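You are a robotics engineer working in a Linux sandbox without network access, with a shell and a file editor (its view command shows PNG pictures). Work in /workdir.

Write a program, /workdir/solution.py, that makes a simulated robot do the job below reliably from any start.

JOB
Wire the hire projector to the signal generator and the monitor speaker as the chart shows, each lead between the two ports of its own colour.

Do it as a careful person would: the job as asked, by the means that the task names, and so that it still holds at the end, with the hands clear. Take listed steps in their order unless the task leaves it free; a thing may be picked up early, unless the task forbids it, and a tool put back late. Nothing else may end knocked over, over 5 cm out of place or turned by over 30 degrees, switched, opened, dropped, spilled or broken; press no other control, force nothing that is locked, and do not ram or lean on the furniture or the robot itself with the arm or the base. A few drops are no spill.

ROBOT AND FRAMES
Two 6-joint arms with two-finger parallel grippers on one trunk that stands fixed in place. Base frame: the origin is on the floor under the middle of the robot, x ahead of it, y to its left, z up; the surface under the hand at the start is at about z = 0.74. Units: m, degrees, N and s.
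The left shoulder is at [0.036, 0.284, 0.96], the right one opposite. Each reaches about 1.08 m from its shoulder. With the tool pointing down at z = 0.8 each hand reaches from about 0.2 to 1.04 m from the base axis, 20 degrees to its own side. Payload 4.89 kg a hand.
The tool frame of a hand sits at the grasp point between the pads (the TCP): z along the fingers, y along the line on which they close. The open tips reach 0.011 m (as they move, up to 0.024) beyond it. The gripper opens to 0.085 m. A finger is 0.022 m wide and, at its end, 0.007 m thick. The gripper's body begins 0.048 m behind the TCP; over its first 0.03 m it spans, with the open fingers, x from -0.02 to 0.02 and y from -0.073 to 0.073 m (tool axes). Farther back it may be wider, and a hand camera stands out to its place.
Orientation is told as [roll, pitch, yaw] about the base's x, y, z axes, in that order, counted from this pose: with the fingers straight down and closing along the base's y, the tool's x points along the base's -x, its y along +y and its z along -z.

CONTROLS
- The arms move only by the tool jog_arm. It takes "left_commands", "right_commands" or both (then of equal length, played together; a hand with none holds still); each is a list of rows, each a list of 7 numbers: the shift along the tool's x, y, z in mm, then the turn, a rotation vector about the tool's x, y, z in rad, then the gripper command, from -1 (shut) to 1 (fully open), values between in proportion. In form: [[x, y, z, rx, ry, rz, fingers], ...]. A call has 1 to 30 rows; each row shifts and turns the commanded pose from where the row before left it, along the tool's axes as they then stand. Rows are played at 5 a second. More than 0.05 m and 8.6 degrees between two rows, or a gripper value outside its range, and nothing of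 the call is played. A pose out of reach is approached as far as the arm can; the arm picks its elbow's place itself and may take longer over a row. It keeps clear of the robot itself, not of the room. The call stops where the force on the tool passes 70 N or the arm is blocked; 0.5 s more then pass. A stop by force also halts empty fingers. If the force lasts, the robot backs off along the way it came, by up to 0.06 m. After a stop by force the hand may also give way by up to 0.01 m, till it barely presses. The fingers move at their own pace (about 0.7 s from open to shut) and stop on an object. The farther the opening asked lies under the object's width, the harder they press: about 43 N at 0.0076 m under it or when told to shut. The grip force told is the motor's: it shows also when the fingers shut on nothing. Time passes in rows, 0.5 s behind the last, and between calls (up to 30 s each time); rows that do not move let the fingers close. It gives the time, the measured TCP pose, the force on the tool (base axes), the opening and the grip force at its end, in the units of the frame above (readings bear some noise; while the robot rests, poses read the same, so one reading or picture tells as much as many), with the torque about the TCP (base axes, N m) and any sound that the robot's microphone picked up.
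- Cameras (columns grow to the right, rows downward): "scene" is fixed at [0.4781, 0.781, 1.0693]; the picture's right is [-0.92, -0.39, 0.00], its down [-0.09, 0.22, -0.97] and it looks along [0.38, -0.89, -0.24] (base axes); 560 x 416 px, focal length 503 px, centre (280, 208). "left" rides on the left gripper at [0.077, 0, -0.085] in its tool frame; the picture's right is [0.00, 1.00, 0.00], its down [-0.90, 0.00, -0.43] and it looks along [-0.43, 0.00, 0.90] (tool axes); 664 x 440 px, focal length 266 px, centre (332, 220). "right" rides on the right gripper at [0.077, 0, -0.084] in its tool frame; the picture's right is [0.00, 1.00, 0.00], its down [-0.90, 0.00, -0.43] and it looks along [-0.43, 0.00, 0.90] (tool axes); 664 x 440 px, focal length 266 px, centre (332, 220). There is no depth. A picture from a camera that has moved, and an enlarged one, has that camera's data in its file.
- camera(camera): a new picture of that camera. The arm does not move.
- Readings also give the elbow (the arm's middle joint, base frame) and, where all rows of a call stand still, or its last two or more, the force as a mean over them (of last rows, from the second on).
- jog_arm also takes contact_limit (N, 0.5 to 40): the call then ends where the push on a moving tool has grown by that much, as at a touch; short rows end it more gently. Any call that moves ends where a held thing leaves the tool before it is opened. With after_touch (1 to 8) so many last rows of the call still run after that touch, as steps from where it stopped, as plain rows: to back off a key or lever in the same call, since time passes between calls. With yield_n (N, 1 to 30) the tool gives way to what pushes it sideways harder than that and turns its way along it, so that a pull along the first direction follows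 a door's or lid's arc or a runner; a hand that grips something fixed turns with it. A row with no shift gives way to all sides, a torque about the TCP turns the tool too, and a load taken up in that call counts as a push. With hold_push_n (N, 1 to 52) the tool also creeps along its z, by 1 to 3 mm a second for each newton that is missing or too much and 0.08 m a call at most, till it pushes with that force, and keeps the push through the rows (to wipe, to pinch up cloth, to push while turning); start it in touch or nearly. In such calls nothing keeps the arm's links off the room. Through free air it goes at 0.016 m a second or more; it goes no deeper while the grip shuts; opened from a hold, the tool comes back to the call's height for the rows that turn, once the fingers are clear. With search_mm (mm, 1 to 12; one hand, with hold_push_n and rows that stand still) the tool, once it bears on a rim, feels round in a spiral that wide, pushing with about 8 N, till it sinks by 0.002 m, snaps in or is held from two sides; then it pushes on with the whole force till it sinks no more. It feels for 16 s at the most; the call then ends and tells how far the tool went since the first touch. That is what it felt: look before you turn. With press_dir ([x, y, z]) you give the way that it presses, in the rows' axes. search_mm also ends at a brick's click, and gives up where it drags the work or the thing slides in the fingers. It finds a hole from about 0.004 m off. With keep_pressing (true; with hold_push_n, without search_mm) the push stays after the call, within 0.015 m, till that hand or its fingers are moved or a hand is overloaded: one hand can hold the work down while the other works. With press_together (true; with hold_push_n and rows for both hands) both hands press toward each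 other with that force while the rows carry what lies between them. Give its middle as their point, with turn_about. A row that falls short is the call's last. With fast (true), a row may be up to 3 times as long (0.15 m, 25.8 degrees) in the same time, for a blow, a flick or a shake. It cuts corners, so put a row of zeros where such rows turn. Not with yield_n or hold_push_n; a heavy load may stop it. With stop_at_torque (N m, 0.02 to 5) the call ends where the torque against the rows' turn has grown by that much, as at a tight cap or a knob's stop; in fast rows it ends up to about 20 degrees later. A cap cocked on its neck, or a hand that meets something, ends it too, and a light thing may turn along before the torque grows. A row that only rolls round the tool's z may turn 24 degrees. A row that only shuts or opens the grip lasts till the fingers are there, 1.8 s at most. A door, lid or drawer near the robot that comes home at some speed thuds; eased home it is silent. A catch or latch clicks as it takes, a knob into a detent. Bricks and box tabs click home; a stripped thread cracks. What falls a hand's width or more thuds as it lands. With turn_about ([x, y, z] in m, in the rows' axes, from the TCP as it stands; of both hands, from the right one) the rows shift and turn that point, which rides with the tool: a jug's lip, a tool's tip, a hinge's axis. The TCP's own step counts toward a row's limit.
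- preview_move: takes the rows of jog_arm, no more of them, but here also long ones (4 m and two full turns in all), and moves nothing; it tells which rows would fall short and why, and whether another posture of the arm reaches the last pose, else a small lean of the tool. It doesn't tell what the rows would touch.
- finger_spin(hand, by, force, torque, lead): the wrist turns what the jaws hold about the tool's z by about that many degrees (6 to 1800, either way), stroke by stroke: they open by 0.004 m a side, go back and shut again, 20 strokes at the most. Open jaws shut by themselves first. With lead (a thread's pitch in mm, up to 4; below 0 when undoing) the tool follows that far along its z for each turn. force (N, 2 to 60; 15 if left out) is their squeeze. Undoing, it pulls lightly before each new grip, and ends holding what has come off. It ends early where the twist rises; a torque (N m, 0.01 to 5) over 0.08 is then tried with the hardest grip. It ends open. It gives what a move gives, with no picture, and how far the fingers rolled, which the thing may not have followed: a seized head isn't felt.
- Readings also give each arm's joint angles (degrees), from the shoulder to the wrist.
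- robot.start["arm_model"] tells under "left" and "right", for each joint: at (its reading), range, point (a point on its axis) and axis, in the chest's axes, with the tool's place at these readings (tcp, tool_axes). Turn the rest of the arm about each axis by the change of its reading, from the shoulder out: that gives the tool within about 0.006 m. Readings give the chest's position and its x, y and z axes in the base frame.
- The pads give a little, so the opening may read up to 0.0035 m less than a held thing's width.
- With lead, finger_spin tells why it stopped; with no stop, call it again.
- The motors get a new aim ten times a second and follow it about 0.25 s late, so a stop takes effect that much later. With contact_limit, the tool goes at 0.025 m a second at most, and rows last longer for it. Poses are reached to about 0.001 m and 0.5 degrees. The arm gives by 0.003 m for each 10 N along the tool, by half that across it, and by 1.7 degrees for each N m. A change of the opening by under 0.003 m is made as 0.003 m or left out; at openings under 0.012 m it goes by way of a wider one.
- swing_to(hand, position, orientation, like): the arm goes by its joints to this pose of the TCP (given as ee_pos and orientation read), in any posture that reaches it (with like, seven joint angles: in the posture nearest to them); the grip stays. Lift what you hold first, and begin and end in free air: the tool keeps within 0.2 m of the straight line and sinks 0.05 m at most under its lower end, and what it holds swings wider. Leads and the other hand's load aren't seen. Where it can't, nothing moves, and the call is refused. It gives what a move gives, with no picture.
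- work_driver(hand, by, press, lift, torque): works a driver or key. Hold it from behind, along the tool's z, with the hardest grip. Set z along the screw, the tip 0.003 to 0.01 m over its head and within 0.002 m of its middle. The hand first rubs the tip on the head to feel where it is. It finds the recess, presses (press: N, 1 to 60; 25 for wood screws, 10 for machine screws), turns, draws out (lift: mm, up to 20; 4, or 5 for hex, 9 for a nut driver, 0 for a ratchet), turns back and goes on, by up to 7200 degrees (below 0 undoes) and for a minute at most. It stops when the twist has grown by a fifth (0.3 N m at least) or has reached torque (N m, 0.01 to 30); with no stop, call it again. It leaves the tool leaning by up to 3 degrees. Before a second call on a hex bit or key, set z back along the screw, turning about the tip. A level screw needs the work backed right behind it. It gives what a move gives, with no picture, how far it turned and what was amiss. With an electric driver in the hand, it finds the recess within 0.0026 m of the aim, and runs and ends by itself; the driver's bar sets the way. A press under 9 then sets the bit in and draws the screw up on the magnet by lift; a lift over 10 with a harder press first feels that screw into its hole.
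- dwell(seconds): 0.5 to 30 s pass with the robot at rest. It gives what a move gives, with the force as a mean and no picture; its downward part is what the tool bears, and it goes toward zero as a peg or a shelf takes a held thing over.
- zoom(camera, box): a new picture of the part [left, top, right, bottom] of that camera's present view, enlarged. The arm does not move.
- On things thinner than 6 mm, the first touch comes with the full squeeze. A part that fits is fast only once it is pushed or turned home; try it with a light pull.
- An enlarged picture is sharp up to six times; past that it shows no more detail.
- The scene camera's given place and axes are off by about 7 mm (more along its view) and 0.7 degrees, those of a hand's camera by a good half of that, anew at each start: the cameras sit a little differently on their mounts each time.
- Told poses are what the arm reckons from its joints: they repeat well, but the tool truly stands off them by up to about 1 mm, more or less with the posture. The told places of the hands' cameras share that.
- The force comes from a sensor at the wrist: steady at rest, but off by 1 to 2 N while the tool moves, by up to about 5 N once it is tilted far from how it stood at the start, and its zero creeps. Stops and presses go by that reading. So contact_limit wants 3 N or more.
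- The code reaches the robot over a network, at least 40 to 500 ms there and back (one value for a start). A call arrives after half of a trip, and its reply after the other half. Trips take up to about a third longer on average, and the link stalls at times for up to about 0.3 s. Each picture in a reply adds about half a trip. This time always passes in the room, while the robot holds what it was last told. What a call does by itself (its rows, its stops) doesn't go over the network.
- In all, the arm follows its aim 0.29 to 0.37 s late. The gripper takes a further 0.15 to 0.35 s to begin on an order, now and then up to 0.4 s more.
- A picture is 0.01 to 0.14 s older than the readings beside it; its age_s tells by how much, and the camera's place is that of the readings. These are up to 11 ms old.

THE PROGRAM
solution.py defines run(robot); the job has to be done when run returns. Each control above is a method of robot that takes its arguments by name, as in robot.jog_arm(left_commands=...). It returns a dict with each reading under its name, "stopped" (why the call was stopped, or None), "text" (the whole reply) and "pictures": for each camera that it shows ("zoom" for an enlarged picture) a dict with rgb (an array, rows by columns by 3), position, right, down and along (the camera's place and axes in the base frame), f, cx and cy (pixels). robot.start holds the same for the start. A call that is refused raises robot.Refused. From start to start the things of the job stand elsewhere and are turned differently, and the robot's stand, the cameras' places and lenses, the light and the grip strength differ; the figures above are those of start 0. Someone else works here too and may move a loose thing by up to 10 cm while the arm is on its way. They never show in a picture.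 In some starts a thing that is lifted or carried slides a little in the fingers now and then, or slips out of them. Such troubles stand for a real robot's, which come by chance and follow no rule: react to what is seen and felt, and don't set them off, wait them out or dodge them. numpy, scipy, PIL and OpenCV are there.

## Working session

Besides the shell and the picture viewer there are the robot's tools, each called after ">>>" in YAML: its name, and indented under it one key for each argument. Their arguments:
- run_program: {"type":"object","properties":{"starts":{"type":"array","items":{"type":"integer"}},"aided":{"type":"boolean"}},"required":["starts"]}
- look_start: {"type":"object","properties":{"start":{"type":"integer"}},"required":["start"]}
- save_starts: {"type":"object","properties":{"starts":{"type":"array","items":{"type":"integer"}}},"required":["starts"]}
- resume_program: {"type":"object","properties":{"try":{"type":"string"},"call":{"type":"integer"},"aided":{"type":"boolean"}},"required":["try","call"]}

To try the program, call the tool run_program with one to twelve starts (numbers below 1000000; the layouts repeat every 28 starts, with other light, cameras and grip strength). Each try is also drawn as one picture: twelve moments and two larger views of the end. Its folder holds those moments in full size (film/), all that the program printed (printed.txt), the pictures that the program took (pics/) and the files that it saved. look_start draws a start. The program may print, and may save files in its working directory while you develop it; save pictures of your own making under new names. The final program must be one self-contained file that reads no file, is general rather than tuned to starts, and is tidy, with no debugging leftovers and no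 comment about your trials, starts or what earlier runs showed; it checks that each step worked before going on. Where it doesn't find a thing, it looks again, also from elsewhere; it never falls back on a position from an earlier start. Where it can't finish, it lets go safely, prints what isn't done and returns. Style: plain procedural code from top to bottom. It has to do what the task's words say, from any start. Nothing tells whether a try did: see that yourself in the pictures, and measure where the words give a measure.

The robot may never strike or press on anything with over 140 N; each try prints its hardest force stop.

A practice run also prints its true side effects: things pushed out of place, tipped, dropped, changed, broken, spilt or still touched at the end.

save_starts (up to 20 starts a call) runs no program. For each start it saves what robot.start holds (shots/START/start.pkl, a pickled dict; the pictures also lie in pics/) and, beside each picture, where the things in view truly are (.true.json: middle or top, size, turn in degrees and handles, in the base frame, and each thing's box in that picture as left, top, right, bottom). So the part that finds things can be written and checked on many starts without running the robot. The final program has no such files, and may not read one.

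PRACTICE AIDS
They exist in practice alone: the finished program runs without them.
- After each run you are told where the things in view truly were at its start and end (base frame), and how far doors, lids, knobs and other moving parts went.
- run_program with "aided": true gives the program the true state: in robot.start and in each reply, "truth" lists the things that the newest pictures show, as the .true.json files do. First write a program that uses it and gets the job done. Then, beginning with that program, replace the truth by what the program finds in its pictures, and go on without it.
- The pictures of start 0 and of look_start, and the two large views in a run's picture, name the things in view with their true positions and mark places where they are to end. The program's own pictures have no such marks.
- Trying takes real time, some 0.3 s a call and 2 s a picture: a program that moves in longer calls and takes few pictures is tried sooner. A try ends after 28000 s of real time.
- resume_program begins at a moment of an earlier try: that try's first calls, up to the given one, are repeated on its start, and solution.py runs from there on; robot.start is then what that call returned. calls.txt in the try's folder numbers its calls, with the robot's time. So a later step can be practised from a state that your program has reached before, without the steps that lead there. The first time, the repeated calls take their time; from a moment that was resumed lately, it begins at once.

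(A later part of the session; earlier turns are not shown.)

View /workdir/v/e1.png

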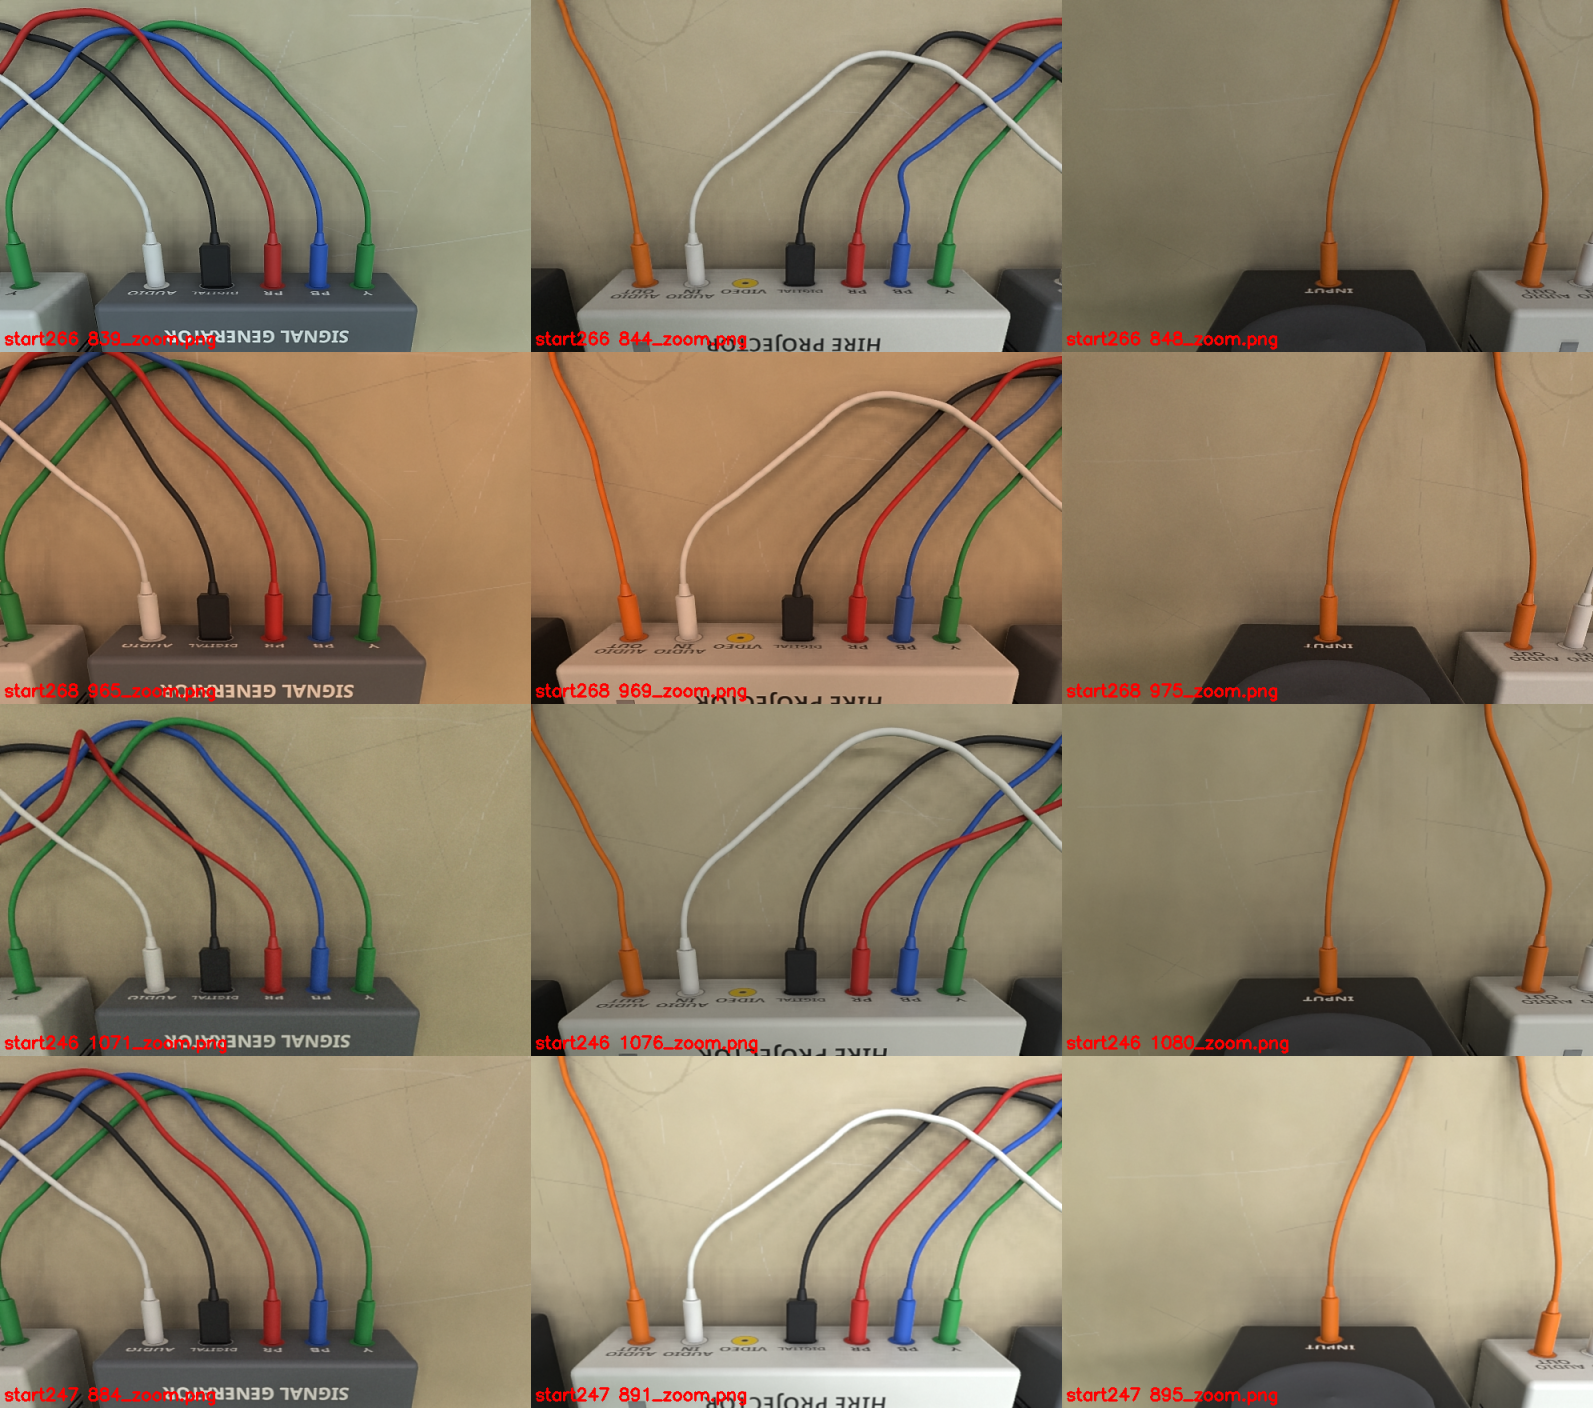

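View /workdir/v/e2.png

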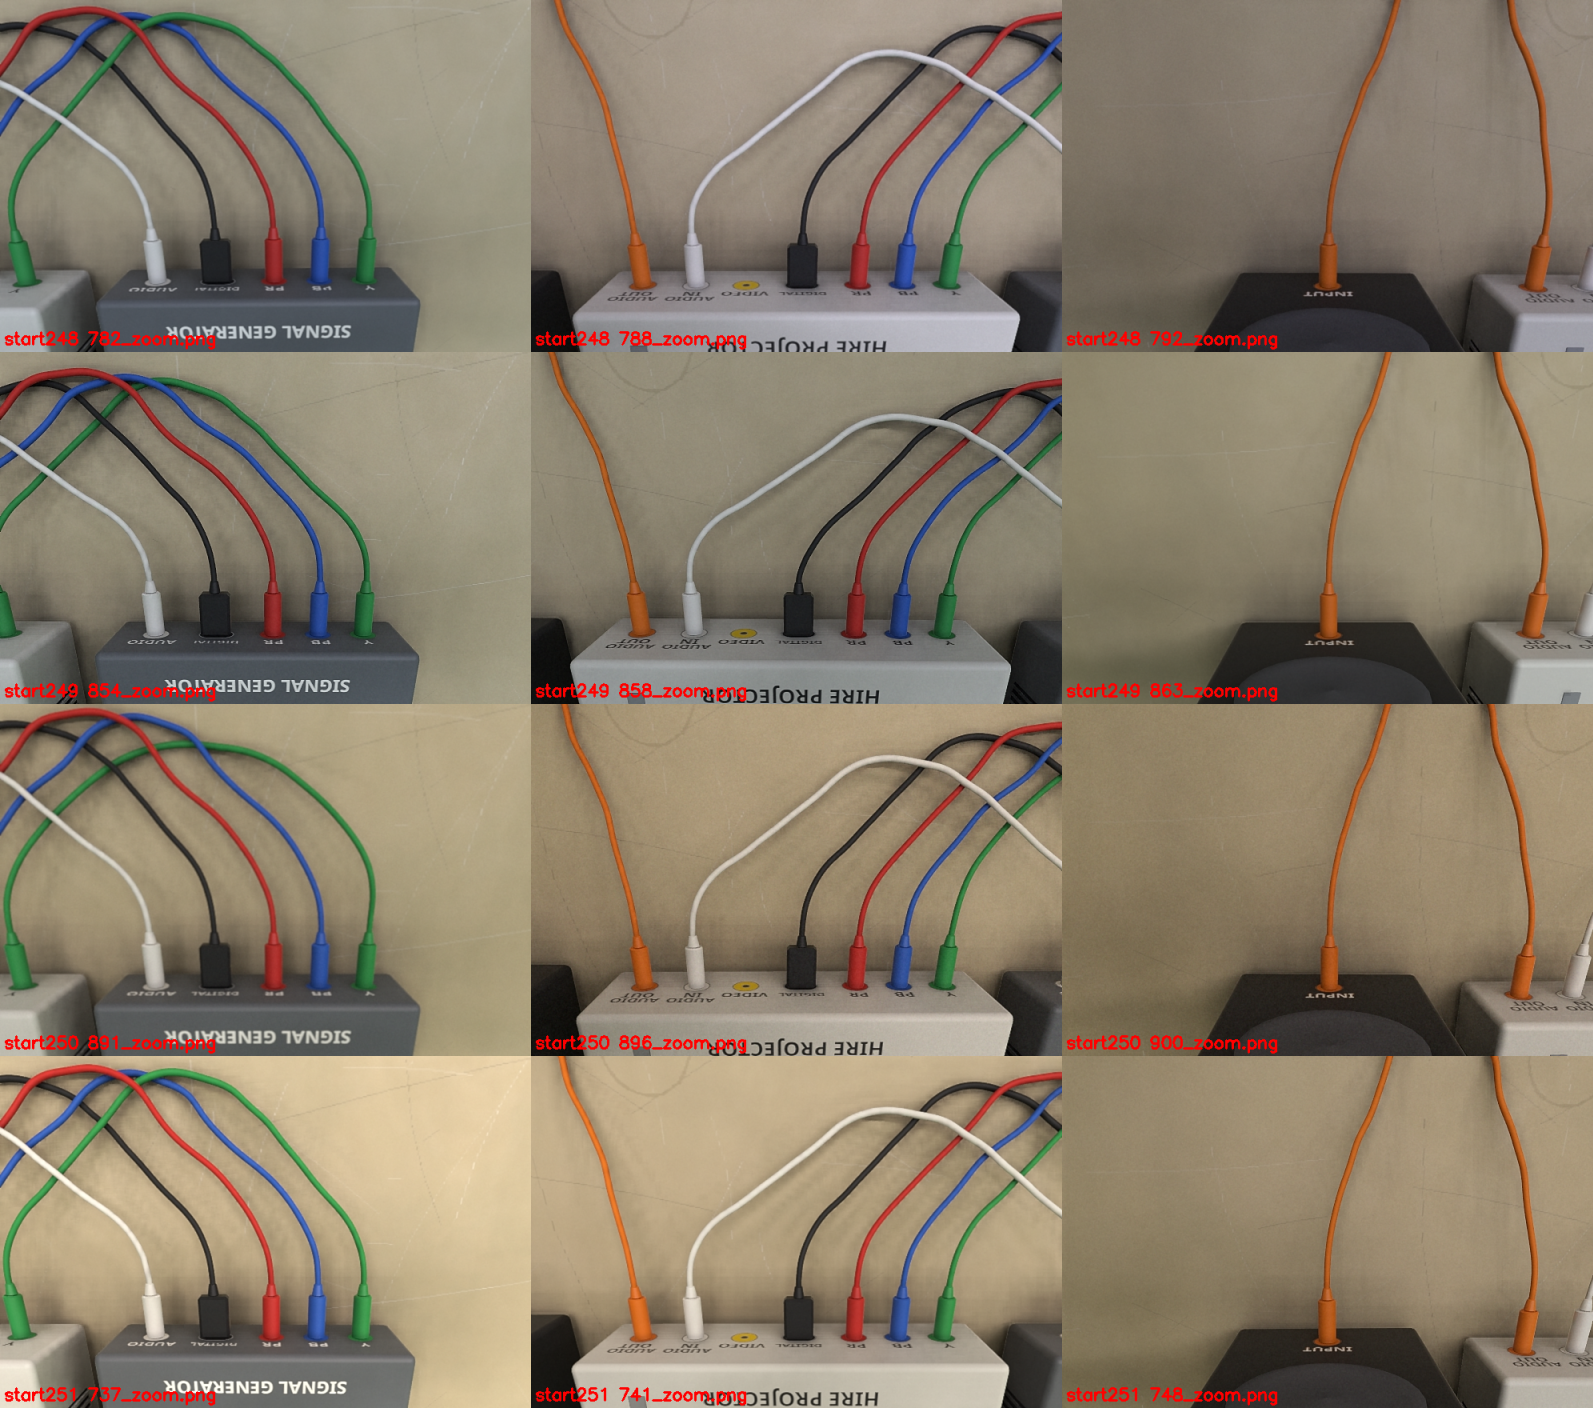

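View /workdir/v/e3.png

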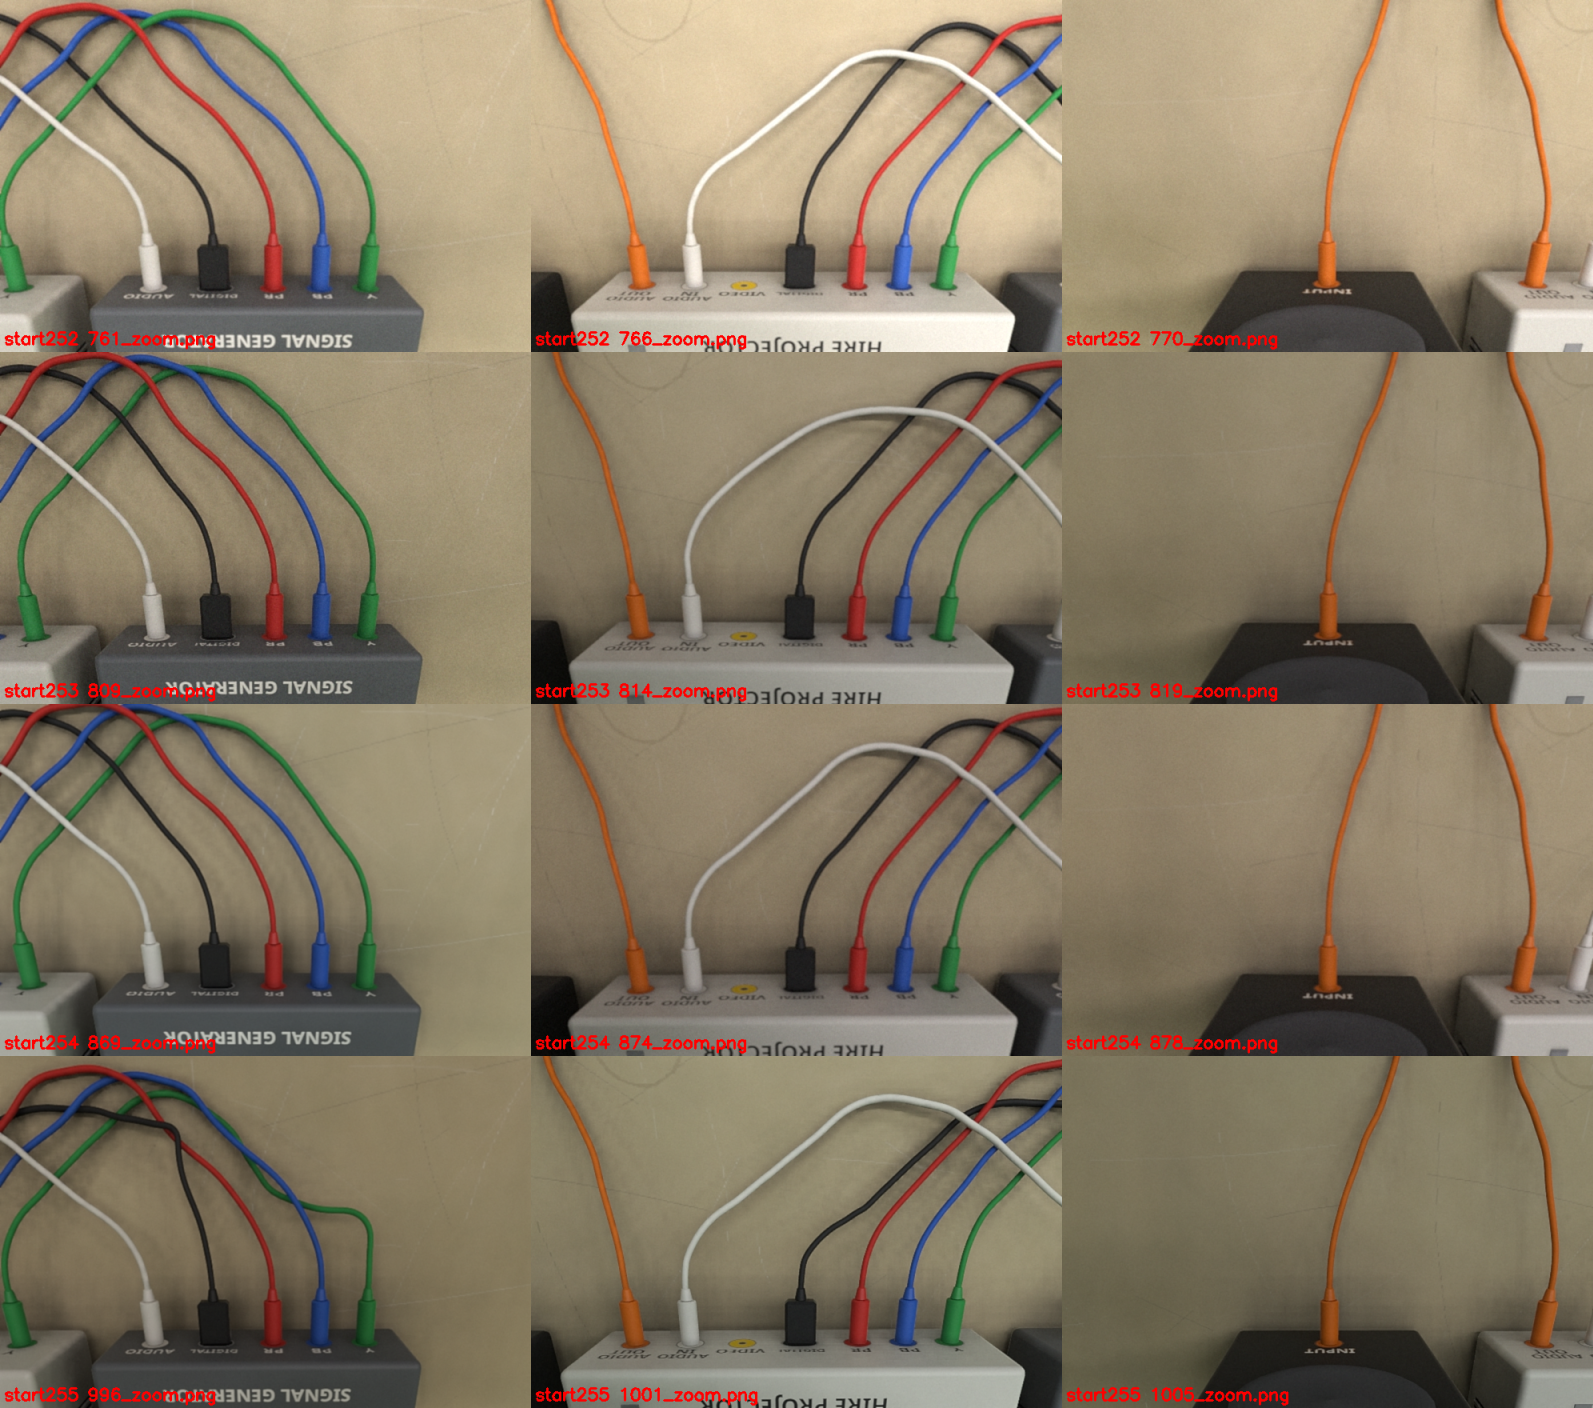

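```bash
cd /workdir && grep -nE "open\(|pickle|truth|debug|imwrite|imread|np\.load|np\.save|^import|^from" solution.py; echo ---; grep -nE "#" solution.py; echo ---; sed -n 1,22p solution.py; echo ---; grep -n "carry(robot" solution.py; grep -n "def carry" -A16 solution.py; head -c 600 runs/044_start268/calls.txt; echo; for d in runs/044_start*; do echo $d $(grep -cE "contact_limit[\"': =]+7\b" $d/calls.txt) $(grep -cE "contact_limit[\"': =]+8\b" $d/calls.txt); done
```

```text
6:import re
7:from itertools import product
9:import cv2
10:import numpy as np
11:from scipy.ndimage import map_coordinates
12:from scipy.optimize import least_squares, minimize
13:from scipy.spatial.transform import Rotation
---
15:# The equipment, in m. Ports are listed by their distance from the panel's first port, to the right.
22:# Each case: its left and right end along the panel, its depth and its height.
29:TABLE_COLOUR = np.array([1.107, 1.0, 0.8])  # red, green and blue in a picture without a cast
30:# How the leads' log(red / green) and log(blue / green) differ from those of the table top.
33:EDGE_DISTANCE = 0.297  # from the panels to the table's front edge
38:EDGE_WIDTH = 0.012  # of the flat black plug, which a twist in its cable can stand on edge
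41:# The robot.
48:GIVE = 0.0003  # m for each N on the tool
49:# The gripper and its camera as boxes in the tool's frame: the range in x, the half width in y, the range in z.
53:# The handling.
54:# The tilt of the fingers for each device; at the tall speaker the gripper has to lean farther back.
57:SAFE_Z = TABLE_Z + 0.245  # at this height the fingers pass over all the cases
61:STIFF_LENGTH = 0.08  # held farther from its plug than this, a cable only drags the plug along
73:# ---------------------------------------------------------------- moving
189:# ---------------------------------------------------------------- cameras
276:# ---------------------------------------------------------------- finding the ports
494:# ---------------------------------------------------------------- finding the plugs
644:# ---------------------------------------------------------------- choosing where to grip and where to lay down
839:# ---------------------------------------------------------------- handling a lead
955:# ---------------------------------------------------------------- plugging in
1136:# ---------------------------------------------------------------- the job
1311:    # The lead's other end may be dragged along, so any fresh sight of it has to outrank the remembered one.
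---
"""Wire the projector to the signal generator and the speaker, each lead between the ports of its colour.

The hand cameras find the ports and are calibrated on them. Then each plug is found on the table,
gripped from above, carried to its port, pushed home and checked.
"""
import re
from itertools import product

import cv2
import numpy as np
from scipy.ndimage import map_coordinates
from scipy.optimize import least_squares, minimize
from scipy.spatial.transform import Rotation

# The equipment, in m. Ports are listed by their distance from the panel's first port, to the right.
PANELS = {
    'generator': {'green': 0.0, 'blue': 0.032, 'red': 0.064, 'black': 0.104, 'white': 0.147},
    'projector': {'green': 0.0, 'blue': 0.032, 'red': 0.064, 'black': 0.104, 'yellow': 0.144,
                  'white': 0.180, 'orange': 0.218},
    'speaker': {'orange': 0.0},
}
# Each case: its left and right end along the panel, its depth and its height.
---
889:def carry(robot, hold, path, limit):
920:        carry(robot, hold, [(position, axes)], 5)
926:    carry(robot, hold, way_out(hand, goal[2] + lift) + path, 5 if by_cable else 7)
936:    carry(robot, hold, [(position + 0.05 * heading(hold['place'][2]) + 0.06 * UP, axes), (goal + 0.09 * UP, goal_axes),
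971:    carry(robot, hold, way_out(hand, home[2] + 0.028) + [(before + 0.028 * UP, axes), (before, axes)], 8)
977:        carry(robot, hold, [(before + aside * np.cross(UP, inward), axes)], 8)
889:def carry(robot, hold, path, limit):
890-    """Take a held lead along a path, slowly, and stop if it catches or the hand meets something."""
891-    stopped = travel(robot, hold['hand'], path, step=0.025, contact_limit=limit)
892-    if stopped:
893-        raise Trouble('carrying the %s lead ended early: %s' % (hold['colour'], stopped))
894-    check_held(hold)
895-
896-
897-def let_go(robot, hand):
898-    """Open the fingers and draw them away along their length. A springy cable would wedge in a narrow opening."""
899-    gap = float(reading(hand, 'finger_gap'))
900-    set_opening(robot, hand, min(gap + (0.008 if gap > CABLE_WIDTH else 0.022), OPEN))
901-    position, axes = pose(hand)
902-    move(robot, hand, position - 0.06 * axes[:, 2])
903-
904-
905-def way_out(hand, height):
1 2.3 s jog_arm
2 4.4 s jog_arm
3 4.4 s camera
4 5.9 s jog_arm
5 5.9 s zoom
6 7.7 s jog_arm
7 7.8 s zoom
8 9.8 s jog_arm
9 9.8 s zoom
10 11.8 s jog_arm
11 11.9 s zoom
12 14.5 s jog_arm
13 14.6 s zoom
14 17.6 s jog_arm
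15 17.7 s zoom
16 19.3 s jog_arm
17 19.3 s zoom
18 22.5 s jog_arm
19 25.4 s jog_arm
20 25.4 s camera
21 28.3 s jog_arm
22 28.4 s zoom
23 31.1 s jog_arm
24 31.1 s zoom
25 33.1 s jog_arm
26 33.1 s zoom
27 35.1 s jog_arm
28 35.2 s zoom
29 37.2 s jog_arm
30 37.2 s zoom
31 39.4 s jog_arm
32 39.4 s zoom
33 41.0 s jog_arm
34 41.0 s zoom
35 43.4 s jog_arm
36 43.5 s zoom
37 47.1 s jog_arm
runs/044_start246 0 0
runs/044_start247 0 0
runs/044_start248 0 0
runs/044_start249 0 0
runs/044_start250 0 0
runs/044_start251 0 0
runs/044_start252 0 0
runs/044_start253 0 0
runs/044_start254 0 0
runs/044_start255 0 0
runs/044_start266 0 0
runs/044_start268 0 0
```

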